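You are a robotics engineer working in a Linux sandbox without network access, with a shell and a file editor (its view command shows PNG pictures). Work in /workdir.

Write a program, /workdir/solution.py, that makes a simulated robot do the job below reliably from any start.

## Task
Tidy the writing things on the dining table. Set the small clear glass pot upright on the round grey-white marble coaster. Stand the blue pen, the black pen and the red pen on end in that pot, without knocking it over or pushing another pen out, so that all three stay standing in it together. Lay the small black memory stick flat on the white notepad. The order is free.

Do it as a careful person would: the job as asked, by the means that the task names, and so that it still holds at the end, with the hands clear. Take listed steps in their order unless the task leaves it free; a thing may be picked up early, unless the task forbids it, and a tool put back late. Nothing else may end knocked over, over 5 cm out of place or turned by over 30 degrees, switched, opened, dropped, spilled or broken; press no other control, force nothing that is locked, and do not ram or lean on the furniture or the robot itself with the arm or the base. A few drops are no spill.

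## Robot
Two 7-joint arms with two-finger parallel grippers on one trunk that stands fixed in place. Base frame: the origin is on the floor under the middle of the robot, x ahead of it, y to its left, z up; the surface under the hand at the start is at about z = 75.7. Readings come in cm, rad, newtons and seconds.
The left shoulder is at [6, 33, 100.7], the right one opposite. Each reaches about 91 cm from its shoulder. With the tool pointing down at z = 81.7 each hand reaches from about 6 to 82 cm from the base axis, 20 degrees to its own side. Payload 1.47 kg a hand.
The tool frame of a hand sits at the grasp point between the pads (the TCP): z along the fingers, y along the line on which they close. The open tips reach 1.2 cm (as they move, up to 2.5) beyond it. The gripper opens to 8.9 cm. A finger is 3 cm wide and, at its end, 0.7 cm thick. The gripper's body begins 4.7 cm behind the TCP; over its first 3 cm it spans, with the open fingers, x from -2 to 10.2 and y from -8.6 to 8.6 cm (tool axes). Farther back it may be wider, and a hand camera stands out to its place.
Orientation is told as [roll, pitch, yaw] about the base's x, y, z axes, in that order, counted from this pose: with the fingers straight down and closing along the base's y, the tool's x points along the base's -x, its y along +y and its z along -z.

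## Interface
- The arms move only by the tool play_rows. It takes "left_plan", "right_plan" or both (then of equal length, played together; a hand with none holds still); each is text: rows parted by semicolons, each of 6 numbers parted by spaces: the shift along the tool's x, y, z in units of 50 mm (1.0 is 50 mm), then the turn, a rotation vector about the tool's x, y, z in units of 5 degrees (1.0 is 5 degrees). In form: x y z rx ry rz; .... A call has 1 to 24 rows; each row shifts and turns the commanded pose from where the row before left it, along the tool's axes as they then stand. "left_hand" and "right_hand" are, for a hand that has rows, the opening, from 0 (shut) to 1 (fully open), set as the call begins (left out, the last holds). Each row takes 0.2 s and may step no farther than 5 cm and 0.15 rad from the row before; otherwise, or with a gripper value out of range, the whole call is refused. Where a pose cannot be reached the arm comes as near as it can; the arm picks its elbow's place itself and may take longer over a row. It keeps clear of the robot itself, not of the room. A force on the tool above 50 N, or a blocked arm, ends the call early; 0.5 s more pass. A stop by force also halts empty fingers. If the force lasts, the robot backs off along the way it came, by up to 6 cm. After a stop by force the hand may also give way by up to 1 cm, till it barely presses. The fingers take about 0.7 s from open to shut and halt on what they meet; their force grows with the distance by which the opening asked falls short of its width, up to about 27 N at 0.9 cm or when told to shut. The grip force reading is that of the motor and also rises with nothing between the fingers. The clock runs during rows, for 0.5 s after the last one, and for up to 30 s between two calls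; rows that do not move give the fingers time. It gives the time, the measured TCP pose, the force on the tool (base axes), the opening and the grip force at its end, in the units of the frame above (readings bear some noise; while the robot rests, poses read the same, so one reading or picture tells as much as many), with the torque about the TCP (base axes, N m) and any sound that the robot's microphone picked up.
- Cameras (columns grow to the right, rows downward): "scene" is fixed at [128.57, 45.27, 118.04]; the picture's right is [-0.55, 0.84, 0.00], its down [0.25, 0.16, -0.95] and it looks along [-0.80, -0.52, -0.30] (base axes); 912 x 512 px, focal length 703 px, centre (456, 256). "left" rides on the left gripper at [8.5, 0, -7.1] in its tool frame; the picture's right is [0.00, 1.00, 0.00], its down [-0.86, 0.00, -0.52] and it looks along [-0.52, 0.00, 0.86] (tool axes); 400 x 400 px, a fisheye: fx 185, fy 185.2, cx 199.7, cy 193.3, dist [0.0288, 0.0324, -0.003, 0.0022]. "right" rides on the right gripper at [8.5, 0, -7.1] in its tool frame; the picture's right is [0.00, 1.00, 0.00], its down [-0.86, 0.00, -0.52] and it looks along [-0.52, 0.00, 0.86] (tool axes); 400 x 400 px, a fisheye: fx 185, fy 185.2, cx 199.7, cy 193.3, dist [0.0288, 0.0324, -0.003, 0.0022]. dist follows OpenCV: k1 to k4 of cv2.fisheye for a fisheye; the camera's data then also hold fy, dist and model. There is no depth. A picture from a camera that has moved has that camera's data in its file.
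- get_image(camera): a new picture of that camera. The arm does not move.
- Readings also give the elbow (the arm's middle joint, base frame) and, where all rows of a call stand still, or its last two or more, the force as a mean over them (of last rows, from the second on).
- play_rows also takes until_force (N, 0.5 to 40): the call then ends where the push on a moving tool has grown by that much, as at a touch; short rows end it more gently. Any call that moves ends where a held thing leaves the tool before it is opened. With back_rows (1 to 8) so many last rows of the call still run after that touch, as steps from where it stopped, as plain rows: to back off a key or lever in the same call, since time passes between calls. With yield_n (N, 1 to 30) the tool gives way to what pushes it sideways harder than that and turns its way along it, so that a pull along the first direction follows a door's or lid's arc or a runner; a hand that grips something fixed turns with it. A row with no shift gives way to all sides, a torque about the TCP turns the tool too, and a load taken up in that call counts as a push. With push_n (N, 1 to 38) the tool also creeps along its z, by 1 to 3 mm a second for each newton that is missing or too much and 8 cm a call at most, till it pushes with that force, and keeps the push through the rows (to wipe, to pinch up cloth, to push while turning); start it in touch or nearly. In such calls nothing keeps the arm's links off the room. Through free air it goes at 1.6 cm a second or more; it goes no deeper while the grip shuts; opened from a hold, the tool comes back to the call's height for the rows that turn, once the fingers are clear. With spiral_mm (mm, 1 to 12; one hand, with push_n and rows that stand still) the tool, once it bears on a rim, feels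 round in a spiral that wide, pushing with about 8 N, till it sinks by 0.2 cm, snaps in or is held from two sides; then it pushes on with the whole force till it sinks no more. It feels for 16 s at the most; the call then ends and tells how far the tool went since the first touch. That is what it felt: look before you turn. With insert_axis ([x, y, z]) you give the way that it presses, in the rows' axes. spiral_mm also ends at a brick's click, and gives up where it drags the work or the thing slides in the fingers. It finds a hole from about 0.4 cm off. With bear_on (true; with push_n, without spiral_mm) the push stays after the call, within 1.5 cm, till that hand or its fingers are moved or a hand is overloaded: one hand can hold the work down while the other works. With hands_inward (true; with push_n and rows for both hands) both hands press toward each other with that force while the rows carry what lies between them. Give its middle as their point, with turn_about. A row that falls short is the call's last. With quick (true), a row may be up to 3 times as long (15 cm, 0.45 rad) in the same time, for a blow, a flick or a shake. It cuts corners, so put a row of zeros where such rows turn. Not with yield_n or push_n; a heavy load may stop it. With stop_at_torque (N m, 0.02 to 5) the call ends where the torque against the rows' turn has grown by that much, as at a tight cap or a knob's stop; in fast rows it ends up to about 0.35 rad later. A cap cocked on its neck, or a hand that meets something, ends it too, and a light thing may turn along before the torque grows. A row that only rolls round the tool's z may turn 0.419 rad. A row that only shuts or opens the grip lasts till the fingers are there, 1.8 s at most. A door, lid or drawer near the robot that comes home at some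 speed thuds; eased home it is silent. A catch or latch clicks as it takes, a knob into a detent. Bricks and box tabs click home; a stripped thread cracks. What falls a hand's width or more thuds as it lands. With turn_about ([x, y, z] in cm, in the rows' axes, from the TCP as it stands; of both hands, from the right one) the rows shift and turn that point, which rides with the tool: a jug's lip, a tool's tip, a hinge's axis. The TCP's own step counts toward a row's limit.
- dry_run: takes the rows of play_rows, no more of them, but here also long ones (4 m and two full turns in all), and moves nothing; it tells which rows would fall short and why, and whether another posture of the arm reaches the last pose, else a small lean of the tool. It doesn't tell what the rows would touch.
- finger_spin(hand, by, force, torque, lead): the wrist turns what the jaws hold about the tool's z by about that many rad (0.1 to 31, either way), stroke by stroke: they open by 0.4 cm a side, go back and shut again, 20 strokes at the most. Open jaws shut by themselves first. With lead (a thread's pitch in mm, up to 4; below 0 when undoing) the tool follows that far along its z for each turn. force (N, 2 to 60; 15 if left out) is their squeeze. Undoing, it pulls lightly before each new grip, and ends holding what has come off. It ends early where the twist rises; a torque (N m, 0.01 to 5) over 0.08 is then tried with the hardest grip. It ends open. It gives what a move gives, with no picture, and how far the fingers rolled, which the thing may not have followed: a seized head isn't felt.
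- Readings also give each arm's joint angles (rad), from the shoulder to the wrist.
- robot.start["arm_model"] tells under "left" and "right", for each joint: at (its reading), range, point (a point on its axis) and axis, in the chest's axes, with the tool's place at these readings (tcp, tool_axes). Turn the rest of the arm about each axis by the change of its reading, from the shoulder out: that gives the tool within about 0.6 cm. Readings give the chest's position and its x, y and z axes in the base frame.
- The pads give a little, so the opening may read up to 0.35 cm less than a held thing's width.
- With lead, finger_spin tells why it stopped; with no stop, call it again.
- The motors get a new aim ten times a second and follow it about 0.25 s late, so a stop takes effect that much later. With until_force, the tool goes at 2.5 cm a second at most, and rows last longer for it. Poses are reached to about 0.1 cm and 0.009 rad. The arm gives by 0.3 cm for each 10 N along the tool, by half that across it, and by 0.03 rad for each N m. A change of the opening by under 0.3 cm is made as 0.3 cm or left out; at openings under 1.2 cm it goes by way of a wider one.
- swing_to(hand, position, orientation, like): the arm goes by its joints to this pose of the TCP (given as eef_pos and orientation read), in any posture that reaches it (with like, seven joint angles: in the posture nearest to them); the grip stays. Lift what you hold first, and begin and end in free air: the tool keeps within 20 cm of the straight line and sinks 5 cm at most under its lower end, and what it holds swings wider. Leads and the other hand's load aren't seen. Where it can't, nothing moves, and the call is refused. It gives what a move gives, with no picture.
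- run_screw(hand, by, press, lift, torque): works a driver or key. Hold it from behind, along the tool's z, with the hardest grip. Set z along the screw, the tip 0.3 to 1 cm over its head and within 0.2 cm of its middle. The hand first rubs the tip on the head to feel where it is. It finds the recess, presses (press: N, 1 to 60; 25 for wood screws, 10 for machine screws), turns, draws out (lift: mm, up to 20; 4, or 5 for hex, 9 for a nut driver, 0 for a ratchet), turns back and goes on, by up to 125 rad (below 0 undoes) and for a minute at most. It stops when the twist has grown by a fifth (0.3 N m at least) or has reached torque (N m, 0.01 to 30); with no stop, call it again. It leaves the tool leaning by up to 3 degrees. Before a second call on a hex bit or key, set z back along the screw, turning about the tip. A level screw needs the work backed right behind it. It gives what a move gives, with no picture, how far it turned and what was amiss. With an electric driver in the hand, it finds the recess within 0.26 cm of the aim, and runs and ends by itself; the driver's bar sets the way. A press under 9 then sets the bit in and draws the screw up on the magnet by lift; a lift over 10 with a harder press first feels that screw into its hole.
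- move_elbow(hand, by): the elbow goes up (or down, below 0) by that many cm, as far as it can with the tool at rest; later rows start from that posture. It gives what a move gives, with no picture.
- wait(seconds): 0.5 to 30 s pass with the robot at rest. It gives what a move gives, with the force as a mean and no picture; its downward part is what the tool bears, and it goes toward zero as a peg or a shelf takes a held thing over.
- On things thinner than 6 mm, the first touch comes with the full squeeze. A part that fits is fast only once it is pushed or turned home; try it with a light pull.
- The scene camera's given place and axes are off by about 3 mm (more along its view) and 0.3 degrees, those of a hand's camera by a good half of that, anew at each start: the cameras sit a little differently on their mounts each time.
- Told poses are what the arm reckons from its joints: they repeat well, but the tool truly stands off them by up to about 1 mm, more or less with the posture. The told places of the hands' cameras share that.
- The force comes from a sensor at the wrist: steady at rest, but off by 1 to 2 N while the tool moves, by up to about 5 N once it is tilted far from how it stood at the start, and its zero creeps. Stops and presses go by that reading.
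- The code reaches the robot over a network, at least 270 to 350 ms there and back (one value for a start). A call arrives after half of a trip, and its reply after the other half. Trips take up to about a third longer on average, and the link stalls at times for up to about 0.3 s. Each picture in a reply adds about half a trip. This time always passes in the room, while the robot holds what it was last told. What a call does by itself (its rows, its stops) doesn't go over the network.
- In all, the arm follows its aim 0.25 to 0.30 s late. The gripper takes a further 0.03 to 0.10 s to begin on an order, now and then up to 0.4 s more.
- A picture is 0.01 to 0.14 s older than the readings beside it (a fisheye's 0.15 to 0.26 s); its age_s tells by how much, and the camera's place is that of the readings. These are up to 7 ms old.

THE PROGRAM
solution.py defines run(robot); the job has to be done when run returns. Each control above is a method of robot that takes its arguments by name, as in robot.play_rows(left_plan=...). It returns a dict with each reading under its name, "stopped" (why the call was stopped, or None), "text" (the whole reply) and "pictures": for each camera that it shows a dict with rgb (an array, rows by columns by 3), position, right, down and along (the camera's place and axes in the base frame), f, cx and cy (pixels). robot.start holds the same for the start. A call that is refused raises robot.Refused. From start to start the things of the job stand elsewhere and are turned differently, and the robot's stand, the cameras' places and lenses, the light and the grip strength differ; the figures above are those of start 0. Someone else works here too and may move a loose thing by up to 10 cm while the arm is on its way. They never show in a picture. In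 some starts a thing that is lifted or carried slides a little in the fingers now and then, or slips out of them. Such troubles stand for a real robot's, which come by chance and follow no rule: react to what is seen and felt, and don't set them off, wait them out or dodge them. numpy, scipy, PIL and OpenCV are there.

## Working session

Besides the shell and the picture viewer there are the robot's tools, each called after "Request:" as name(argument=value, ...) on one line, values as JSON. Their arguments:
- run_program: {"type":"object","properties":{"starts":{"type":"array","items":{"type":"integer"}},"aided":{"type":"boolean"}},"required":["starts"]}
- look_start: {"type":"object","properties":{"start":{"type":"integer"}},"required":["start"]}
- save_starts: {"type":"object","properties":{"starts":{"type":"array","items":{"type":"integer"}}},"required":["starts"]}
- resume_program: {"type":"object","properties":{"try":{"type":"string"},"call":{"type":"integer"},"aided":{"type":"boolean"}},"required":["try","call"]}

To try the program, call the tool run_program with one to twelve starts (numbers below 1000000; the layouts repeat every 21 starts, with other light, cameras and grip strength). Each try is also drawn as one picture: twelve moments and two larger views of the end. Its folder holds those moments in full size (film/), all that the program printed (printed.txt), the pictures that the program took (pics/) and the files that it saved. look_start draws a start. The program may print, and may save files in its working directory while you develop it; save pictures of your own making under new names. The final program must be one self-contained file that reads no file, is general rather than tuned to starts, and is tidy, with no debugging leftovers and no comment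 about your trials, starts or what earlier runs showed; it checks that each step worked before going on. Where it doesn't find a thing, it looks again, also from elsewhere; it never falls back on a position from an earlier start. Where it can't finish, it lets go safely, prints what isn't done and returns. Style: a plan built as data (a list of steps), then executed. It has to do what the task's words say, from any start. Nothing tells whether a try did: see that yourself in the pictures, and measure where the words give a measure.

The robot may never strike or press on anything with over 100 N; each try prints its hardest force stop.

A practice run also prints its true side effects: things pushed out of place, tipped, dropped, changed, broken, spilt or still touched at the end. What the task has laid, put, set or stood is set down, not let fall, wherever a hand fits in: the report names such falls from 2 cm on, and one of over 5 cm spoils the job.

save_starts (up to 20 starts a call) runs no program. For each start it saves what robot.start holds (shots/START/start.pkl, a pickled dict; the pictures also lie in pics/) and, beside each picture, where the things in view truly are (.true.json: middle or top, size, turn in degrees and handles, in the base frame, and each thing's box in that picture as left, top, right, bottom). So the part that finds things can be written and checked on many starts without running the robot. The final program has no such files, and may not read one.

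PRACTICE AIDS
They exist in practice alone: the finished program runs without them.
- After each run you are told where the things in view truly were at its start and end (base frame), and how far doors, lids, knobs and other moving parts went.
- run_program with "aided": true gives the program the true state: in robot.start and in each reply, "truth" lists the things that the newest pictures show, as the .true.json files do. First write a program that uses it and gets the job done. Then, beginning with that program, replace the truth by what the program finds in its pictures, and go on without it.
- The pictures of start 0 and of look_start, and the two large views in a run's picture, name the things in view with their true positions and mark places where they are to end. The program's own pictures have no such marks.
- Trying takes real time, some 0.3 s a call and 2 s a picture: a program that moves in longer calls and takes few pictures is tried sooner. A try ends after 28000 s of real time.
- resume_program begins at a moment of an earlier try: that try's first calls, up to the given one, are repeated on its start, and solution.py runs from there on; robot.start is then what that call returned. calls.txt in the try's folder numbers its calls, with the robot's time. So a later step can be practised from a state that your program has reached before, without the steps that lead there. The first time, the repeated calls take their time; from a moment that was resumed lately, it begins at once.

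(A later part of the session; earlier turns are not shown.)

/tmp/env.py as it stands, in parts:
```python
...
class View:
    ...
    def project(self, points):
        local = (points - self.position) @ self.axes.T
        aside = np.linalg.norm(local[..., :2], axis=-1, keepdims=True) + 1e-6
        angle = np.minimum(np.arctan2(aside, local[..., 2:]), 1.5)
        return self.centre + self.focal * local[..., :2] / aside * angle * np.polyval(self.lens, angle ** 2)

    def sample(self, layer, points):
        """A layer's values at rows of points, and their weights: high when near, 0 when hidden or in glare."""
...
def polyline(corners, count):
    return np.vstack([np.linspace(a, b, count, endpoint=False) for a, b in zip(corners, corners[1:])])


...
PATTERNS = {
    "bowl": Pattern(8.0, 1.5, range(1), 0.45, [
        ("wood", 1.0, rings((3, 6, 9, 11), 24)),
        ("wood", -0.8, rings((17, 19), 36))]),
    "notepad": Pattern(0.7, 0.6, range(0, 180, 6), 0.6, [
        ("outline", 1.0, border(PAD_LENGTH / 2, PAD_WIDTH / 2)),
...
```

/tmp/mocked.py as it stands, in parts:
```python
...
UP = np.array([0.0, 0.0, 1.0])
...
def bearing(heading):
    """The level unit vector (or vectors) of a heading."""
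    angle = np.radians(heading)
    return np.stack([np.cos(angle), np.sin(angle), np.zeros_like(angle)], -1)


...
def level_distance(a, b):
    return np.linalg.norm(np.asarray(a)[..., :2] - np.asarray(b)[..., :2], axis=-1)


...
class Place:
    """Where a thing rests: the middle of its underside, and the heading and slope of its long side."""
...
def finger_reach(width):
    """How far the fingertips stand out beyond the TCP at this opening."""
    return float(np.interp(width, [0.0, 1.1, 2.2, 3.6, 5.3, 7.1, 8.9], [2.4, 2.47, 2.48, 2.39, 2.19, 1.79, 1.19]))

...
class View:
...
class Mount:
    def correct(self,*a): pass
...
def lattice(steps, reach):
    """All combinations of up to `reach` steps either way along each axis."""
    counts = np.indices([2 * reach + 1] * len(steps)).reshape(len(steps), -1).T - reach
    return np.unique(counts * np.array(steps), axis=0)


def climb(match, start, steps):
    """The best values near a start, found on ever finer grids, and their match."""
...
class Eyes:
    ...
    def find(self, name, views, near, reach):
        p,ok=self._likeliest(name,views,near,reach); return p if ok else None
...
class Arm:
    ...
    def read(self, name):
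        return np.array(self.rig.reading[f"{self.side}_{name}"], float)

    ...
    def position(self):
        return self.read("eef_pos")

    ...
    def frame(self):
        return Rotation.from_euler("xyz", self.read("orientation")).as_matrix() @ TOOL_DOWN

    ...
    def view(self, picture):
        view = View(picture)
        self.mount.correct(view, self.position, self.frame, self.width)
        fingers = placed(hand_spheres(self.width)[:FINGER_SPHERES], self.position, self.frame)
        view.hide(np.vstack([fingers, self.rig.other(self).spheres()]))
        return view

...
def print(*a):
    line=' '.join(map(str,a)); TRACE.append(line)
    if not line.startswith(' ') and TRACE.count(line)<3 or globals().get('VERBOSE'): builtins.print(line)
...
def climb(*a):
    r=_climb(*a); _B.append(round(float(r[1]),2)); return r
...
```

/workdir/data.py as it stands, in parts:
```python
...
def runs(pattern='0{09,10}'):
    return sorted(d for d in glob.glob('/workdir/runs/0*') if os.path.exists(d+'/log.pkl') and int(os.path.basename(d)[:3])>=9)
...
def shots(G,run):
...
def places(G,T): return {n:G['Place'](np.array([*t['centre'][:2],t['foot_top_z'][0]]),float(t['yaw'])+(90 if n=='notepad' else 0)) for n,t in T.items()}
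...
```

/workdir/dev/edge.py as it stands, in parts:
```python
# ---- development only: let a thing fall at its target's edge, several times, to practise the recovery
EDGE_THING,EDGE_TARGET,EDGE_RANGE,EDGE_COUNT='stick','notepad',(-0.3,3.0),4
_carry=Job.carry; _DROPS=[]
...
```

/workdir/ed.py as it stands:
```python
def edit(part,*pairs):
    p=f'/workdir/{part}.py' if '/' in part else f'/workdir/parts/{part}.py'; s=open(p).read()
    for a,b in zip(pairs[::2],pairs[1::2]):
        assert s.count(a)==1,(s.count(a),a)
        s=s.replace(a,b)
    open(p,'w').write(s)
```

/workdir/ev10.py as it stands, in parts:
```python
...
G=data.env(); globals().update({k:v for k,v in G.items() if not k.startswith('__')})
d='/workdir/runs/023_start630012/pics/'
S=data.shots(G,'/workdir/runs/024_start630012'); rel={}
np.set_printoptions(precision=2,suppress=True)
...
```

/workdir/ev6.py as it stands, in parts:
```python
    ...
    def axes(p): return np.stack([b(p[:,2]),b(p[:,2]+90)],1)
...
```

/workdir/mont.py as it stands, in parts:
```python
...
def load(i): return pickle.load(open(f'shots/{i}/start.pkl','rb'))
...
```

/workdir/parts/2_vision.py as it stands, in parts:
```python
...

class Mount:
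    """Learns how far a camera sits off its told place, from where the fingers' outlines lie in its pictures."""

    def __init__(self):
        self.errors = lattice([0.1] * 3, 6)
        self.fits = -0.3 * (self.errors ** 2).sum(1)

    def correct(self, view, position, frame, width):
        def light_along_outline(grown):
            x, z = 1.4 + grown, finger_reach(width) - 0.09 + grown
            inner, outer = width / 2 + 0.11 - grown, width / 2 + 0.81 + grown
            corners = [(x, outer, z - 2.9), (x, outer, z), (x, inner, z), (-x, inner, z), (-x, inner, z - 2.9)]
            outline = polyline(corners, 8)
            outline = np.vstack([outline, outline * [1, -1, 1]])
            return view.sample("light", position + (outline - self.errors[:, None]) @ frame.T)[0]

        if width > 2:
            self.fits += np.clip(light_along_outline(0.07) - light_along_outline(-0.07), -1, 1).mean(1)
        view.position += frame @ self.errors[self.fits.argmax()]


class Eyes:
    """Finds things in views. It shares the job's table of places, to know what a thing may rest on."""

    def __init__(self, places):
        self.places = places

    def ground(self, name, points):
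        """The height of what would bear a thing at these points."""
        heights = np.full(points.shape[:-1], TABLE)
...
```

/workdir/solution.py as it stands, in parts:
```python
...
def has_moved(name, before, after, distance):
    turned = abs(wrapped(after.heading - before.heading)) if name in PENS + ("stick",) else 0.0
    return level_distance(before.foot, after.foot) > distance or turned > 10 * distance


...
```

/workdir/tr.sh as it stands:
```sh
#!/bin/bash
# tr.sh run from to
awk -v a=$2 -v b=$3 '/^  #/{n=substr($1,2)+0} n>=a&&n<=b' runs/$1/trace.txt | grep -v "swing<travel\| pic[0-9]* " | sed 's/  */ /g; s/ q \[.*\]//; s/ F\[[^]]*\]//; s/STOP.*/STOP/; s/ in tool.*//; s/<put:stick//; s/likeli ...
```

```bash
cd /workdir; cat > ev11.py <<'E'
import sys,json,cv2,numpy as np,data,glob,os
G=data.env(); globals().update({k:v for k,v in G.items() if not k.startswith('__')})
d='/workdir/runs/023_start630012/pics/'
S=data.shots(G,'/workdir/runs/024_start630012'); np.set_printoptions(precision=2,suppress=True,linewidth=150)
a=S[1].arm(); v=View(S[1].pic); rel=((v.position-a.position)@a.frame, v.axes@a.frame)
def V(n):
    j=json.load(open(d+n+'_right.json')); j['rgb']=cv2.imread(d+n+'_right.png')[...,::-1].copy(); v=View(j); fr=v.axes.T@rel[1]; return v,v.position-fr@rel[0],fr,j['rgb']
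P={'coaster':Place(np.array([45.9,11.85,75.7])),'pot':Place(np.array([45.82,11.68,76.9]))}; E=Eyes(P)
v,p,fr,_=V('123'); v.position+=fr@[-.3,.3,.5]; s=E.find('pot',[v],P['pot'].foot,12.); print('low view with the jumped mount',s.foot,level_distance(s.foot,P['pot'].foot))
m=Mount(); m.errors=lattice([0.04]*3,15); out=[]
for n,w in(('000',8.88),('010',8.88),('013',8.88),('034',8.88),('082',8.88),('100',8.88),('102',3.),('105',3.),('110',3.),('113',3.)):
    v,p,fr,rgb=V(n); m.fits=np.zeros(len(m.errors)); m.correct(v,p,fr,w); print(n,m.errors[m.fits.argmax()],m.fits.max().round(2))
    if n in('010','034','102'):
        v,p,fr,rgb=V(n); im=cv2.resize(rgb[190:300,80:320],None,fx=6,fy=6,interpolation=cv2.INTER_CUBIC); x,z=1.4,finger_reach(w)-.09; i,o=w/2+.11,w/2+.81
        c=polyline([(x,o,z-2.9),(x,o,z),(x,i,z),(-x,i,z),(-x,i,z-2.9)],8); c=np.vstack([c,c*[1,-1,1]])
        for u in v.project(p+(c-[0,.14,.1])@fr.T): cv2.circle(im,tuple(((u-[80,190]+.5)*6).astype(int).tolist()),2,(0,255,0),-1)
        out.append(im[60:560])
cv2.imwrite('/tmp/m.png',np.vstack(out)[...,::-1])
E
OMP_NUM_THREADS=1 python ev11.py
```

```text
low view with the jumped mount [46.7  11.91 76.9 ] 0.9118855808159678
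000 [-0.32  0.36  0.48] 0.45
010 [-0.4  0.4  0.6] 0.4
013 [ 0.32 -0.44 -0.12] 0.23
034 [-0.08  0.08  0.2 ] 0.57
082 [-0.08  0.08  0.28] 0.44
100 [ 0.2   0.12 -0.04] 0.49
102 [ 0.28  0.16 -0.28] 0.59
105 [ 0.28  0.16 -0.28] 0.54
110 [ 0.32  0.12 -0.44] 0.37
113 [-0.4   0.32  0.6 ] 0.42
```

View /tmp/m.png

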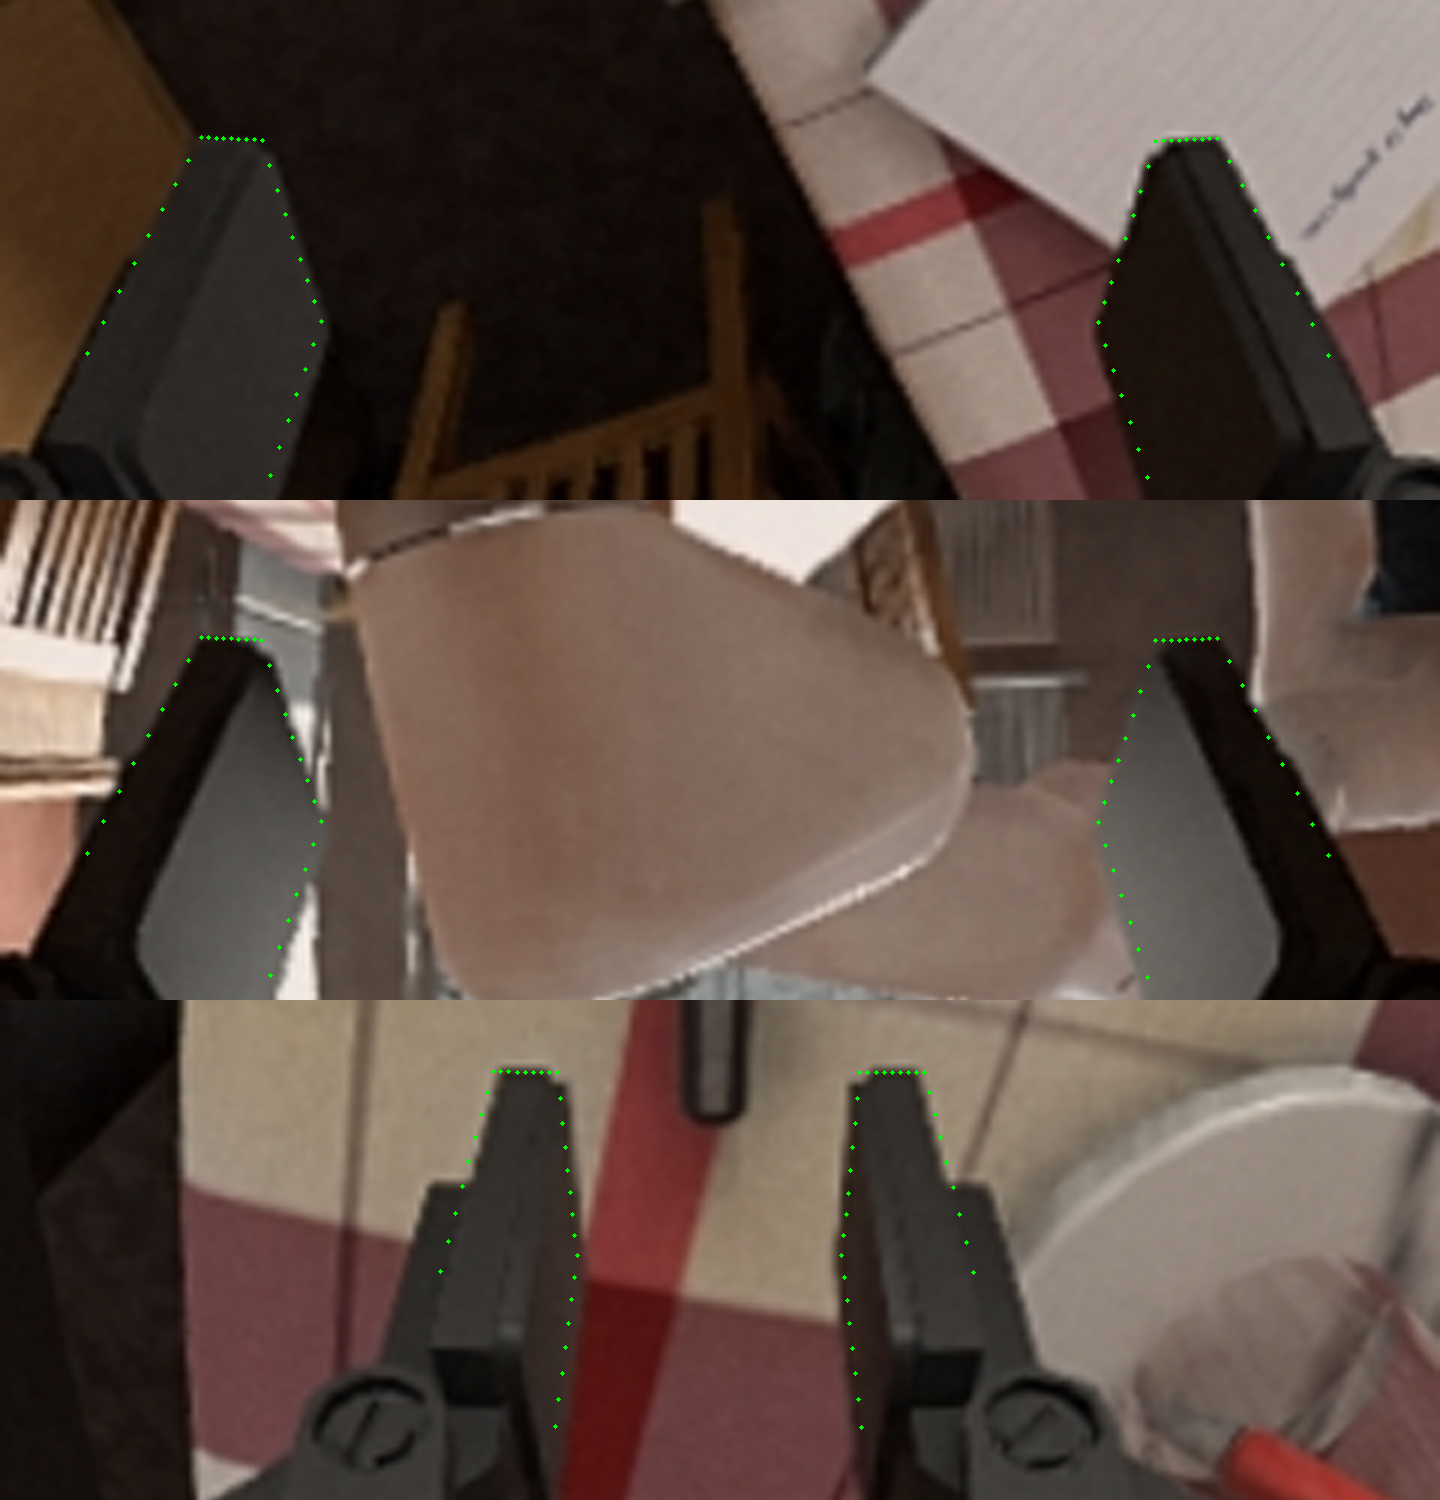

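```bash
cd /workdir; cat > ev12.py <<'E'
"""collects, per logged picture, the mount fits and the raw position errors"""
import sys,pickle,numpy as np,data
G=data.env(); globals().update({k:v for k,v in G.items() if not k.startswith('__')})
ERR=lattice([0.1]*3,6); out=[]
for run in data.runs()[int(sys.argv[1])::2]:
    S=data.shots(G,run)
    if len(S)<40 or not S[5].T: continue
    rec=[]
    for s in S:
        a=s.arm(); v=s.view(); v.position=np.array(s.pic['position'],float); w=a.width; fit=None; obs=None
        if w>2:
            def L(g):
                x,z=1.4+g,finger_reach(w)-.09+g; i,o=w/2+.11-g,w/2+.81+g
                c=polyline([(x,o,z-2.9),(x,o,z),(x,i,z),(-x,i,z),(-x,i,z-2.9)],8); c=np.vstack([c,c*[1,-1,1]])
                return v.sample('light',a.position+(c-ERR[:,None])@a.frame.T)[0]
            d=L(.07)-L(-.07); h=lambda x:x.reshape(-1,2,32).mean(-1).T
            fit=np.array([h(np.clip(d,-1,1)),h(np.clip(np.abs(d),0,1)),h(np.clip(d,-.4,.4)),h(np.clip(np.abs(d),0,.4))],np.float16)
        name=None
        if s.tag.startswith('take:'): name=s.tag[5:].split('<')[0]; name+=' pen'*(name in('red','blue','black')); kind='take'
        elif s.tag.startswith('look_down_on<inspect:pot'): name,kind='pot','top'
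        elif 'line_up' in s.tag and w<2 and 'pot' in s.T and v.position[2]<93: name,kind='pot','low'
        if name in s.T and name!='stick' and s.T[name]['tilt']<3:
            P=data.places(G,s.T); t=P[name]; pat=PATTERNS[name]
            def match(p): return pat.match([v],p*[1,1,0]+(t.foot[2]+pat.height)*UP,np.stack([bearing(p[:,2]),bearing(p[:,2]+90)],1))
            p,m=max((climb(match,(*t.foot[:2],t.heading+k),(.25,.25,pat.headings.step//3)) for k in((0,180) if name!='pot' else (0,))),key=lambda r:r[1])
            sight=t.foot+pat.height*UP-v.position
            if m>pat.least: obs=(kind,p[:2]-t.foot[:2],np.column_stack([np.eye(2),-sight[:2]/sight[2]])@a.frame)
        rec.append((s.cam,w,fit,obs)); s._v=None
    out.append((S[0].run,rec))
pickle.dump(out,open(f'/tmp/mount{sys.argv[1]}.pkl','wb')); print(len(out))
E
export OMP_NUM_THREADS=1; time (python ev12.py 0 & python ev12.py 1; wait)
```

```text
Traceback (most recent call last):
  File "/workdir/ev12.py", line 6, in <module>
    S=data.shots(G,run)
  File "/workdir/data.py", line 33, in shots
    rig=S[0].rig(); cal=[]
  File "/workdir/data.py", line 19, in rig
    rig=s.G['Rig'](R); rig.reading=s.last; return rig
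  File "/tmp/env.py", line 775, in __init__
    self.arms = [Arm(self, "left"), Arm(self, "right")]
                 ~~~^^^^^^^^^^^^^^
  File "/tmp/env.py", line 621, in __init__
    self.chain = Chain(rig.reading["arm_model"][side], np.array(rig.reading["chest position"]))
                       ~~~~~~~~~~~^^^^^^^^^^^^^
KeyError: 'arm_model'
Traceback (most recent call last):
  File "/workdir/ev12.py", line 6, in <module>
    S=data.shots(G,run)
  File "/workdir/data.py", line 33, in shots
    rig=S[0].rig(); cal=[]
        ~^^^
IndexError: list index out of range

real	3m18.228s
user	6m20.763s
sys	0m4.069s
```

```bash
cd /workdir; python - <<'E'
s=open('ev12.py').read().replace("    S=data.shots(G,run)\n","    try: S=data.shots(G,run)\n    except (KeyError,IndexError): continue\n"); open('ev12.py','w').write(s)
E
export OMP_NUM_THREADS=1; (python ev12.py 0 & python ev12.py 1; wait); cat > ev12s.py <<'E'
import pickle,numpy as np,data
G=data.env(); ERR=G['lattice']([0.1]*3,6); R=pickle.load(open('/tmp/mount0.pkl','rb'))+pickle.load(open('/tmp/mount1.pkl','rb'))
E2=(ERR**2).sum(1); LOS=(ERR@[-.68,0,.73])**2
def ev(label,f,p0=0.3*E2):
    res={k:[] for k in('take','top','low')}
    for run,rec in R:
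        F={'left':-p0.copy(),'right':-p0.copy()}
        for cam,w,fit,obs in rec:
            if fit is not None: F[cam]+=f(fit.astype(float),w)
            if obs: res[obs[0]].append(np.linalg.norm(obs[1]+obs[2]@ERR[F[cam].argmax()]))
    print(f'{label:28s}',*[f'{k}({len(v)}) rms {np.sqrt(np.mean(np.square(v))):.3f} p95 {np.percentile(v,95):.2f} max {max(v):.2f} |' for k,v in res.items()])
ev('none',lambda f,w:0)
ev('now',lambda f,w:f[0].mean(0))
for i,n in enumerate(('signed','abs','signed.4','abs.4')):
    for k in(0,0.1,0.3): ev(f'{n} mean los{k}',lambda f,w:f[i].mean(0)*(2 if i>1 else 1)-k*LOS)
for k in(0,0.1,0.3,0.6): ev(f'signed min los{k}',lambda f,w:f[0].min(0)-k*LOS)
for k in(0.1,0.3): ev(f'signed mean e2 {k}',lambda f,w:f[0].mean(0)-k*E2)
for k in(0.1,0.3): ev(f'signed min e2 {k}',lambda f,w:f[0].min(0)-k*E2)
ev('los only fixed',lambda f,w:f[0].mean(0)-3*LOS)
E
python ev12s.py
```

```text
43
43
none                         take(1089) rms 0.227 p95 0.38 max 0.60 | top(405) rms 0.215 p95 0.35 max 0.61 | low(91) rms 0.319 p95 0.52 max 0.92 |
now                          take(1089) rms 0.149 p95 0.26 max 0.58 | top(405) rms 0.110 p95 0.18 max 0.34 | low(91) rms 0.224 p95 0.38 max 0.67 |
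signed mean los0             take(1089) rms 0.149 p95 0.26 max 0.58 | top(405) rms 0.110 p95 0.18 max 0.34 | low(91) rms 0.224 p95 0.38 max 0.67 |
signed mean los0.1           take(1089) rms 0.150 p95 0.26 max 0.58 | top(405) rms 0.110 p95 0.18 max 0.34 | low(91) rms 0.223 p95 0.39 max 0.67 |
signed mean los0.3           take(1089) rms 0.150 p95 0.26 max 0.58 | top(405) rms 0.111 p95 0.19 max 0.34 | low(91) rms 0.229 p95 0.43 max 0.67 |
abs mean los0                take(1089) rms 0.147 p95 0.26 max 0.58 | top(405) rms 0.109 p95 0.18 max 0.34 | low(91) rms 0.188 p95 0.34 max 0.46 |
abs mean los0.1              take(1089) rms 0.147 p95 0.26 max 0.58 | top(405) rms 0.109 p95 0.18 max 0.34 | low(91) rms 0.187 p95 0.34 max 0.46 |
abs mean los0.3              take(1089) rms 0.149 p95 0.26 max 0.58 | top(405) rms 0.109 p95 0.20 max 0.34 | low(91) rms 0.201 p95 0.34 max 0.86 |
signed.4 mean los0           take(1089) rms 0.155 p95 0.26 max 0.59 | top(405) rms 0.115 p95 0.19 max 0.34 | low(91) rms 0.260 p95 0.51 max 0.65 |
signed.4 mean los0.1         take(1089) rms 0.156 p95 0.26 max 0.59 | top(405) rms 0.114 p95 0.19 max 0.34 | low(91) rms 0.245 p95 0.46 max 0.65 |
signed.4 mean los0.3         take(1089) rms 0.156 p95 0.27 max 0.58 | top(405) rms 0.116 p95 0.19 max 0.34 | low(91) rms 0.232 p95 0.42 max 0.65 |
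abs.4 mean los0              take(1089) rms 0.150 p95 0.27 max 0.59 | top(405) rms 0.112 p95 0.18 max 0.34 | low(91) rms 0.196 p95 0.33 max 0.51 |
abs.4 mean los0.1            take(1089) rms 0.149 p95 0.26 max 0.59 | top(405) rms 0.110 p95 0.18 max 0.32 | low(91) rms 0.190 p95 0.34 max 0.51 |
abs.4 mean los0.3            take(1089) rms 0.151 p95 0.26 max 0.58 | top(405) rms 0.109 p95 0.19 max 0.32 | low(91) rms 0.176 p95 0.32 max 0.46 |
signed min los0              take(1089) rms 0.152 p95 0.26 max 0.58 | top(405) rms 0.119 p95 0.19 max 0.32 | low(91) rms 0.271 p95 0.51 max 0.98 |
signed min los0.1            take(1089) rms 0.151 p95 0.26 max 0.58 | top(405) rms 0.117 p95 0.19 max 0.33 | low(91) rms 0.237 p95 0.38 max 0.71 |
signed min los0.3            take(1089) rms 0.152 p95 0.26 max 0.58 | top(405) rms 0.118 p95 0.20 max 0.33 | low(91) rms 0.244 p95 0.42 max 0.65 |
signed min los0.6            take(1089) rms 0.155 p95 0.26 max 0.60 | top(405) rms 0.121 p95 0.21 max 0.34 | low(91) rms 0.252 p95 0.50 max 0.83 |
signed mean e2 0.1           take(1089) rms 0.150 p95 0.26 max 0.58 | top(405) rms 0.110 p95 0.18 max 0.34 | low(91) rms 0.222 p95 0.39 max 0.67 |
signed mean e2 0.3           take(1089) rms 0.150 p95 0.26 max 0.58 | top(405) rms 0.113 p95 0.20 max 0.34 | low(91) rms 0.222 p95 0.39 max 0.67 |
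signed min e2 0.1            take(1089) rms 0.151 p95 0.26 max 0.58 | top(405) rms 0.117 p95 0.19 max 0.33 | low(91) rms 0.237 p95 0.38 max 0.71 |
signed min e2 0.3            take(1089) rms 0.151 p95 0.26 max 0.58 | top(405) rms 0.119 p95 0.20 max 0.33 | low(91) rms 0.247 p95 0.44 max 0.65 |
los only fixed               take(1089) rms 0.161 p95 0.28 max 0.60 | top(405) rms 0.137 p95 0.25 max 0.47 | low(91) rms 0.279 p95 0.48 max 1.10 |
```

```bash
cd /workdir; python - <<'E'
from ed import edit
edit('2_vision','''        self.fits = -0.3 * (self.errors ** 2).sum(1)
''','''        self.unlikeliness = 0.1 * (self.errors ** 2).sum(1)
        self.fits = -2 * self.unlikeliness
''','''            self.fits += np.clip(light_along_outline(0.07) - light_along_outline(-0.07), -1, 1).mean(1)
''','''            contrast = np.abs(light_along_outline(0.07) - light_along_outline(-0.07))
            self.fits += np.minimum(contrast, 1).mean(1) - self.unlikeliness
''')
edit('4_job','has_moved("pot", pot, seen, 0.9)','has_moved("pot", pot, seen, 1.1)')
E
sed -i '/^ev(.none/,$d' ev12s.py; echo "ev('abs e2',lambda f,w:f[1].mean(0)-.1*E2,.2*E2)" >> ev12s.py; python ev12s.py
python - <<'E'
s=open('/workdir/dev/solution_v2.py').read()
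a=s.index('class Mount'); b=s.index('class Eyes'); n=open('/workdir/parts/2_vision.py').read()
open('/tmp/v2m.py','w').write(s[:a]+n[n.index('class Mount'):n.index('class Eyes')]+s[b:])
E
OMP_NUM_THREADS=1 timeout 500 python replay.py 023_start630012 024_start630012 /tmp/v2m.py 2>&1 | grep -A1 "file.*right" | grep mount | tr -s ' \n' ' '
./build.sh dev; sed 's/(-0.3,3.0),4/(-0.3,3.0),0/' dev/edge.py >> solution.py; grep -n "DROP\|#2[89] \|#3[01] " runs/033_start3/trace.txt | head -6 | cut -c1-100; wc -l runs/033_start3/calls.txt; head -3 runs/033_start3/calls.txt; sed -n 97,104p runs/033_start3/calls.txt
```

```text
abs e2                       take(1089) rms 0.147 p95 0.26 max 0.58 | top(405) rms 0.109 p95 0.19 max 0.34 | low(91) rms 0.189 p95 0.34 max 0.46 |
1515 solution.py
48:  #28 t231.2 r slide<rise<_c<put:stick [63.61, -14.35, 89.25] w8.88 F[-0.5, -0.7, 0.4]
49:  #29 t232.9 r grip<_c<put:stick [63.66, -14.36, 89.28] w0.0 F[-0.7, -0.4, 0.5]
50:DROP 29 0.1 90
52:  #30 t233.9 r slide<rise<recover [63.67, -14.35, 89.7] w0.0 F[-0.7, -0.5, 0.5]
53:  #31 t235.4 r swing<travel<begin<look_down_on<inspect:stick [64.25, -20.5, 90.0] w0.0 F[-0.4, -0
160:DROP 95 1.8 180
246 runs/033_start3/calls.txt
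1 3.0 s swing_to
2 3.3 s get_image
3 6.2 s swing_to
97 228.2 s play_rows
98 229.6 s play_rows
99 231.2 s play_rows
100 232.9 s play_rows
101 233.9 s play_rows
102 235.4 s swing_to
103 237.1 s play_rows
104 237.5 s get_image
```

Request:
resume_program(try="025_start12", call=88, aided=true)

```text
start 12: the program ran to its end; ended at 281 s after 38 calls; force stops 0; side effects: none; picture: runs/035_start12/film.png
truly, at the start (base frame, cm): yoghurt pot middle [58.4, 20.3, 79.1], turned -160.0 degrees; marble coaster middle [45.9, 11.9, 76.3], turned 2.0 degrees; pen middle [44.6, -6.3, 76.2], turned 55.0 degrees; pen middle [34.2, 21.6, 76.2], turned 97.0 degrees; pen middle [32.9, 7.8, 76.2], turned 90.0 degrees; memory stick middle [74.4, 10.2, 76.2], turned -95.0 degrees; notepad middle [61.3, -18.1, 76.1], turned -65.0 degrees
truly, at the end (base frame, cm): yoghurt pot middle [58.4, 20.3, 79.1], turned -160.0 degrees; marble coaster middle [45.9, 11.9, 76.3], turned 2.0 degrees; pen middle [44.6, -6.3, 76.2], turned 55.0 degrees; pen middle [34.2, 21.6, 76.2], turned 97.0 degrees; pen middle [32.9, 7.8, 76.2], turned 90.0 degrees; memory stick middle [61.5, -17.8, 77.0], turned 72.0 degrees; notepad middle [61.3, -18.1, 76.1], turned -66.0 degrees; lip balm middle [88.4, -13.4, 77.2], turned -95.0 degrees; comb middle [82.4, 33.9, 76.0], turned -23.0 degrees; fruit bowl middle [69.6, 65.5, 94.0], turned -60.0 degrees
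at target True
cpu 26.671293575
```

Request:
resume_program(try="025_start0", call=76, aided=true)

```text
start 0: the program ran to its end; ended at 433 s after 121 calls; force stops 0; side effects: none; picture: runs/036_start0/film.png
truly, at the start (base frame, cm): yoghurt pot middle [45.4, 27.7, 79.1], turned 9.0 degrees; marble coaster middle [67.8, 2.5, 76.3], turned 70.0 degrees; pen middle [52.9, -36.1, 76.2], turned -63.0 degrees; pen middle [46.9, 3.8, 76.2], turned 30.0 degrees; pen middle [47.3, -10.7, 76.2], turned 98.0 degrees; memory stick middle [81.2, 0.5, 76.2], turned -93.0 degrees; notepad middle [70.8, -32.3, 76.1], turned 180.0 degrees
truly, at the end (base frame, cm): yoghurt pot middle [45.4, 27.7, 79.1], turned 9.0 degrees; marble coaster middle [67.8, 2.5, 76.3], turned 70.0 degrees; pen middle [52.9, -36.1, 76.2], turned -63.0 degrees; pen middle [46.9, 3.8, 76.2], turned 30.0 degrees; pen middle [47.3, -10.7, 76.2], turned 98.0 degrees; memory stick middle [70.1, -18.5, 76.7], turned 169.0 degrees; notepad middle [70.3, -34.3, 76.1], turned 179.0 degrees; fruit bowl middle [74.7, 55.6, 94.0], turned -58.0 degrees; lip balm middle [96.0, -22.6, 77.2], turned -93.0 degrees; comb middle [88.5, 24.4, 76.0], turned -21.0 degrees
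no clear way to lay the stick flat
no clear way to lay the stick flat
the notepad is no longer where it was
at target False
cpu 46.063479982
```

Request:
resume_program(try="025_start3", call=71, aided=true)

```text
start 3: the program ran to its end; ended at 248 s after 37 calls; force stops 0; side effects: none; picture: runs/037_start3/film.png
truly, at the start (base frame, cm): yoghurt pot middle [60.9, 22.8, 79.1], turned 62.0 degrees; marble coaster middle [57.4, 7.1, 76.3], turned -64.0 degrees; pen middle [46.8, -16.1, 76.2], turned -165.0 degrees; pen middle [35.2, 11.9, 76.2], turned -53.0 degrees; pen middle [40.0, -6.1, 76.2], turned 146.0 degrees; memory stick middle [73.6, 6.8, 76.2], turned -85.0 degrees; notepad middle [67.6, -26.3, 76.1], turned -139.0 degrees
truly, at the end (base frame, cm): yoghurt pot middle [60.9, 22.8, 79.1], turned 62.0 degrees; marble coaster middle [57.4, 7.1, 76.3], turned -64.0 degrees; pen middle [46.8, -16.1, 76.2], turned -165.0 degrees; pen middle [35.2, 11.9, 76.2], turned -53.0 degrees; pen middle [40.0, -6.1, 76.2], turned 146.0 degrees; memory stick middle [66.6, -27.2, 77.0], turned -121.0 degrees; notepad middle [67.7, -26.3, 76.1], turned -139.0 degrees; lip balm middle [91.5, -14.1, 77.2], turned -85.0 degrees; comb middle [77.6, 31.5, 76.0], turned -13.0 degrees; fruit bowl middle [59.5, 60.5, 94.0], turned -50.0 degrees
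at target True
cpu 28.285340648
```

```bash
cd /workdir; grep -h "roll_over\|memory stick" runs/035_start12/trace.txt runs/037_start3/trace.txt | sed 's/  */ /g; s/ q \[.*\]//; s/STOP.*/STOP/' | cut -c1-150; echo; ./tr.sh 036_start0 13 125 | cut -c1-120 | head -150
```

```text
 * ('memory stick', 0) [55.1, -8.9, 76.7] 72.0 90 [75.7, 77.7] in tool [-0.25 -0.02 2.19]
 * ('memory stick', 0) [55.1, -9.0, 79.7] 72.0 90 [78.7, 80.7] in tool [-0.22 0.06 2.2 ]
 * ('memory stick', 0) [61.5, -17.9, 79.6] 72.0 90 [78.6, 80.6] in tool [-0.21 0.02 2.14]
 * ('memory stick', 0) [61.4, -17.7, 77.5] 72.0 90 [76.5, 78.5] in tool [-0.22 0.02 2.23]
 #31 t266.9 r slide<rise<roll_over<put:stick [59.91, -17.41, 88.14] w5.48 F[0.0, -0.5, -0.8]
 * ('memory stick', 0) [61.2, -17.8, 86.4] 72.0 90 [85.4, 87.4] in tool [-0.27 -0.03 2.18]
 #32 t269.7 r swing<travel<begin<roll_over<put:stick [61.51, -17.81, 87.64] w5.48 F[-0.3, -0.3, 0.2] dq 0.01
 * ('memory stick', 0) [61.1, -17.7, 85.5] 72.0 40 [84.4, 86.5] in tool [-0.24 0.03 2.17]
 #33 t274.1 r slide<feel<roll_over<put:stick [61.49, -17.77, 79.72] w5.48 F[-0.3, -0.3, 0.6] STOP
 * ('memory stick', 0) [61.1, -17.6, 77.5] 72.0 40 [76.5, 78.6] in tool [-0.23 -0.05 2.25]
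 #34 t275.4 r slide<feel<roll_over<put:stick [61.5, -17.78, 79.72] w5.48 F[-0.5, -0.4, 0.4] STOP
 * ('memory stick', 0) [61.5, -17.8, 77.0] 72.0 0 [76.5, 77.5] in tool [0.24 0.01 2.71]
 * ('memory stick', 0) [65.5, -13.5, 79.4] -143.0 90 [78.4, 80.4] in tool [1.68 0.7 1.5 ]
 * ('memory stick', 0) [67.1, -26.4, 79.4] -143.0 90 [78.4, 80.4] in tool [1.71 0.62 1.54]
 * ('memory stick', 0) [67.2, -26.5, 77.5] -143.0 90 [76.5, 78.5] in tool [1.72 0.62 1.49]
 #30 t233.8 r slide<rise<roll_over<put:stick [66.7, -24.75, 87.99] w4.2 F[-0.6, -0.6, 0.4]
 * ('memory stick', 0) [67.1, -26.5, 86.5] -143.0 90 [85.5, 87.5] in tool [1.67 0.65 1.49]
 #31 t236.2 r swing<travel<begin<roll_over<put:stick [66.56, -24.26, 86.96] w4.2 F[-0.8, -0.5, 0.3] dq 0.02
 * ('memory stick', 0) [67.2, -26.4, 87.3] -144.0 40 [86.1, 88.4] in tool [1.63 0.67 1.41]
 #32 t240.6 r slide<feel<roll_over<put:stick [66.53, -24.27, 79.29] w4.2 F[-0.6, -0.2, 1.2] STOP
 * ('memory stick', 0) [67.2, -26.4, 79.6] -144.0 40 [78.5, 80.7] in tool [1.61 0.64 1.44]
 #33 t241.8 r slide<feel<roll_over<put:stick [66.51, -24.27, 79.29] w4.2 F[-0.6, -0.6, 0.7] STOP
 * ('memory stick', 0) [66.6, -27.2, 77.0] -121.0 0 [76.5, 77.5] in tool [-0.15 1.56 3.36]

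 #13 t199.5 r grip<begin<park<survey 52.01 -32.97 103.67 w8.88
 ~ bowl 87.9 -47.33 75.7 0.0 0.0 0.53 
 ~ coaster 67.48 3.38 75.7 0.0 0.0 0.47 
 ~ pot 45.45 27.71 75.7 0.0 0.0 0.31 UNSURE
 ~ stick 70.01 -17.74 75.7 171.4 0.0 0.77 UNSURE
 ~ blue pen 52.7 -36.19 75.7 296.0 0.0 0.96 
 ~ black pen 68.88 -18.04 75.7 353.4 0.0 0.81 
 ~ red pen 47.12 -10.27 75.7 97.4 0.0 0.77 
 ~ stick 69.42 -18.96 75.7 162.8 0.0 0.79 UNSURE
 ~ stick 69.55 -18.33 75.7 168.6 0.0 1.04 EDGE
 ~ stick 69.42 -18.6 75.7 167.6 0.0 0.88 UNSURE
 ~ stick 69.59 -18.09 75.7 167.4 0.0 1.11 EDGE
 #18 t229.7 r feel<take 69.27 -19.72 82.74 w8.16
 ~ stick 69.49 -18.5 75.7 170.8 0.0 0.85 UNSURE
 ~ stick 69.53 -18.05 75.7 169.0 0.0 1.07 EDGE
 #20 t233.1 r feel<take 69.25 -19.56 80.09 w8.16
 ~ stick 69.51 -18.4 75.7 169.6 0.0 0.87 UNSURE
 ~ stick 69.51 -18.01 75.7 168.4 0.0 1.11 EDGE
 #22 t236.5 r feel<close_on<take 69.21 -19.59 77.8 w8.2 STOP
 #23 t237.6 r close_on<take 69.19 -19.62 78.45 w8.16
 #24 t239.3 r grip<close_on<take 69.23 -19.58 78.55 w4.16
 #25 t240.8 r carry<_c 69.22 -19.59 81.41 w4.16
 * stick 68.8 -18.4 79.6 167.0 90 78.6 80.6
 #26 t243.2 r carry<_c 70.32 -33.36 81.45 w4.16
 * stick 69.9 -32.2 79.6 167.0 90 78.6 80.6
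 #29 t247.2 r feel<carry<_c 70.53 -33.47 79.34 w4.16 STOP
 * stick 70.1 -32.3 77.5 167.0 90 76.5 78.5
 * stick 70.0 -32.3 86.5 167.0 90 85.5 87.5
no clear way to lay the stick flat
 #31 t251.3 r put_back<recover 69.14 -19.55 88.28 w4.16
 * stick 68.8 -18.3 86.5 167.0 90 85.4 87.5
 #32 t256.6 r feel<put_down<put_back<recover 69.36 -19.49 78.52 w4.16 STOP
 * stick 69.0 -18.3 76.7 167.0 90 75.7 77.7
 #33 t258.1 r feel<put_down<put_back<recover 69.35 -19.47 78.53 w4.16 STOP
 #34 t259.6 r grip<let_go<put_down<put_back<recover 69.37 -19.52 78.51 w8.2
 * 'notepad' 0 70.3 -34.3 76.1 179.0 0 75.7 76.5 
 ~ stick 69.45 -18.19 75.7 168.0 0.0 0.9 UNSURE
 ~ stick 69.45 -18.94 75.7 164.6 0.0 0.82 UNSURE
 ~ stick 69.68 -18.37 75.7 169.8 0.0 1.06 EDGE
 ~ stick 69.54 -18.4 75.7 170.4 0.0 0.91 UNSURE
 ~ stick 69.72 -18.0 75.7 170.2 0.0 1.06 EDGE
 #42 t277.4 r feel<take 69.36 -19.79 82.46 w8.2
 ~ stick 69.58 -18.32 75.7 172.6 0.0 0.88 UNSURE
 ~ stick 69.65 -17.89 75.7 169.8 0.0 1.04 EDGE
 #44 t280.7 r feel<take 69.39 -19.62 79.92 w8.2
 ~ stick 69.56 -18.13 75.7 168.0 0.0 0.89 UNSURE
 ~ stick 69.65 -17.86 75.7 170.4 0.0 1.03 EDGE
 #46 t284.1 r feel<close_on<take 69.34 -19.47 77.67 w8.25 STOP
 #47 t285.2 r close_on<take 69.28 -19.48 78.3 w8.2
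 #48 t287.3 r grip<close_on<take 69.34 -19.48 78.5 w4.2
 #49 t288.8 r carry<_c 69.3 -19.51 81.33 w4.2
 * stick 68.9 -18.3 79.5 166.0 90 78.5 80.5
 #50 t291.4 r carry<_c 69.99 -35.17 81.33 w4.2
 * stick 69.5 -34.0 79.5 166.0 90 78.5 80.5
 #53 t295.2 r feel<carry<_c 69.92 -35.24 79.31 w4.2 STOP
 * stick 69.5 -34.1 77.5 166.0 90 76.5 78.5
 * stick 69.4 -34.0 86.5 166.0 90 85.5 87.5
no clear way to lay the stick flat
 #55 t299.4 r put_back<recover 69.38 -19.55 88.24 w4.2
 * stick 69.0 -18.4 86.5 166.0 90 85.4 87.5
 #56 t304.8 r feel<put_down<put_back<recover 69.46 -19.51 78.51 w4.2 STOP
 * stick 69.1 -18.3 76.7 166.0 90 75.7 77.7
 #57 t306.1 r feel<put_down<put_back<recover 69.46 -19.49 78.51 w4.2 STOP
 #58 t307.6 r grip<let_go<put_down<put_back<recover 69.47 -19.5 78.51 w8.16
 ~ stick 69.45 -18.1 75.7 168.0 0.0 0.92 UNSURE
 ~ stick 69.65 -18.89 75.7 164.6 0.0 0.83 UNSURE
 ~ stick 69.8 -18.33 75.7 169.2 0.0 1.05 EDGE
 ~ stick 69.68 -18.48 75.7 169.8 0.0 0.9 UNSURE
 ~ stick 69.72 -18.04 75.7 170.2 0.0 1.07 EDGE
 #66 t322.7 r feel<take 69.45 -19.64 82.54 w8.16
 ~ stick 69.67 -18.34 75.7 172.0 0.0 0.87 UNSURE
 ~ stick 69.75 -17.95 75.7 348.6 0.0 1.04 EDGE
 #68 t329.7 r feel<take 69.96 -17.12 80.72 w8.16
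 #69 t332.2 r feel<take 70.09 -16.31 80.02 w8.16
 ~ stick 69.78 -18.64 75.7 166.8 0.0 1.1 
 ~ stick 69.86 -18.7 75.7 166.8 0.0 0.97 EDGE
 #71 t336.8 r close_on<take 69.65 -17.67 80.0 w8.16
 #72 t338.3 r close_on<take 69.55 -17.69 79.97 w8.16
 #73 t339.5 r feel<close_on<take 69.42 -17.74 79.94 w8.16
 #74 t340.6 r feel<close_on<take 69.3 -17.73 79.97 w8.16
 ~ stick 69.72 -18.47 75.7 170.2 0.0 0.9 UNSURE
 ~ stick 69.86 -18.06 75.7 169.8 0.0 1.04 EDGE
 #78 t352.6 r feel<take 69.6 -19.75 82.66 w8.16
 ~ stick 69.79 -18.35 75.7 172.0 0.0 0.88 UNSURE
 ~ stick 70.07 -17.98 75.7 167.0 0.0 1.06 EDGE
 #80 t356.6 r feel<take 69.69 -19.7 80.03 w8.16
 ~ stick 69.73 -18.18 75.7 165.6 0.0 0.84 UNSURE
 ~ stick 70.1 -17.94 75.7 167.4 0.0 0.95 EDGE
 #82 t360.2 r feel<close_on<take 69.73 -19.58 77.68 w8.16 STOP
 #83 t361.3 r close_on<take 69.65 -19.57 78.33 w8.16
 #84 t363.3 r grip<close_on<take 69.73 -19.64 78.35 w5.47
 * stick 70.0 -18.5 76.7 169.0 90 75.7 77.7
 #85 t364.8 r carry<_c 69.72 -19.61 81.36 w5.47
 * stick 70.0 -18.5 79.7 169.0 90 78.7 80.7
 #86 t367.4 r carry<_c 70.32 -35.1 81.43 w5.47
 * stick 70.6 -34.0 79.8 169.0 90 78.8 80.8
 #89 t371.5 r feel<carry<_c 70.41 -35.07 79.14 w5.47 STOP
 * stick 70.6 -34.0 77.5 169.0 90 76.5 78.5
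 * stick 70.5 -33.9 86.4 169.0 90 85.4 87.4
no clear way to lay the stick flat
 #91 t375.6 r put_back<recover 69.76 -19.59 88.12 w5.47
 * stick 70.1 -18.4 86.5 169.0 90 85.5 87.5
 #92 t380.8 r feel<put_down<put_back<recover 69.79 -19.56 78.34 w5.47 STOP
 * stick 70.1 -18.4 76.7 169.0 90 75.7 77.7
 #93 t382.2 r feel<put_down<put_back<recover 69.8 -19.55 78.34 w5.47 STOP
 #94 t383.5 r grip<let_go<put_down<put_back<recover 69.81 -19.55 78.34 w8.12
 ~ stick 70.91 -18.21 75.7 168.6 0.0 0.85 UNSURE
 ~ stick 70.74 -18.86 75.7 164.0 0.0 0.81 UNSURE
 ~ stick 70.93 -18.28 75.7 170.8 0.0 1.02 EDGE
 ~ stick 70.76 -18.28 75.7 170.2 0.0 0.88 UNSURE
 ~ stick 70.72 -18.52 75.7 168.0 0.0 1.11 EDGE
 #102 t401.7 r feel<take 71.13 -16.77 82.7 w8.12
 ~ stick 70.68 -18.36 75.7 170.4 0.0 0.98 
 ~ stick 70.7 -18.52 75.7 168.0 0.0 1.08 EDGE
 #104 t405.1 r feel<take 71.0 -16.87 79.97 w8.16
 ~ stick 70.66 -18.39 75.7 170.4 0.0 1.05 
 ~ stick 70.44 -18.54 75.7 169.2 0.0 1.01 EDGE
 #106 t408.5 r feel<close_on<take 70.75 -16.83 77.67 w8.16 STOP
 #107 t409.6 r close_on<take 70.79 -16.94 78.37 w8.16
 #108 t411.7 r grip<close_on<take 70.82 -16.92 78.48 w4.16
 #109 t413.2 r carry<_c 70.81 -16.87 81.35 w4.16
 * stick 69.9 -18.3 79.6 169.0 90 78.6 80.6
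 #110 t415.4 r carry<_c 67.92 -27.64 81.35 w4.16
 * stick 67.0 -29.1 79.6 169.0 90 78.6 80.6
the notepad is no longer where it was
 #113 t419.3 r put_back<recover 70.87 -16.99 81.31 w4.16
 * stick 70.0 -18.4 79.5 169.0 90 78.5 80.5
 #114 t421.8 r feel<put_down<put_back<recover 70.89 -17.02 78.5 w4.16 STOP
 * stick 70.0 -18.5 76.7 169.0 90 75.7 77.7
 #115 t423.2 r feel<put_down<put_back<recover 70.89 -17.01 78.5 w4.16 STOP
 #116 t424.7 r grip<let_go<put_down<put_back<recover 70.83 -17.05 78.49 w8.16
 ~ stick 70.73 -18.14 75.7 170.8 0.0 0.85 UNSURE
at target False
cpu 46.063479982
```

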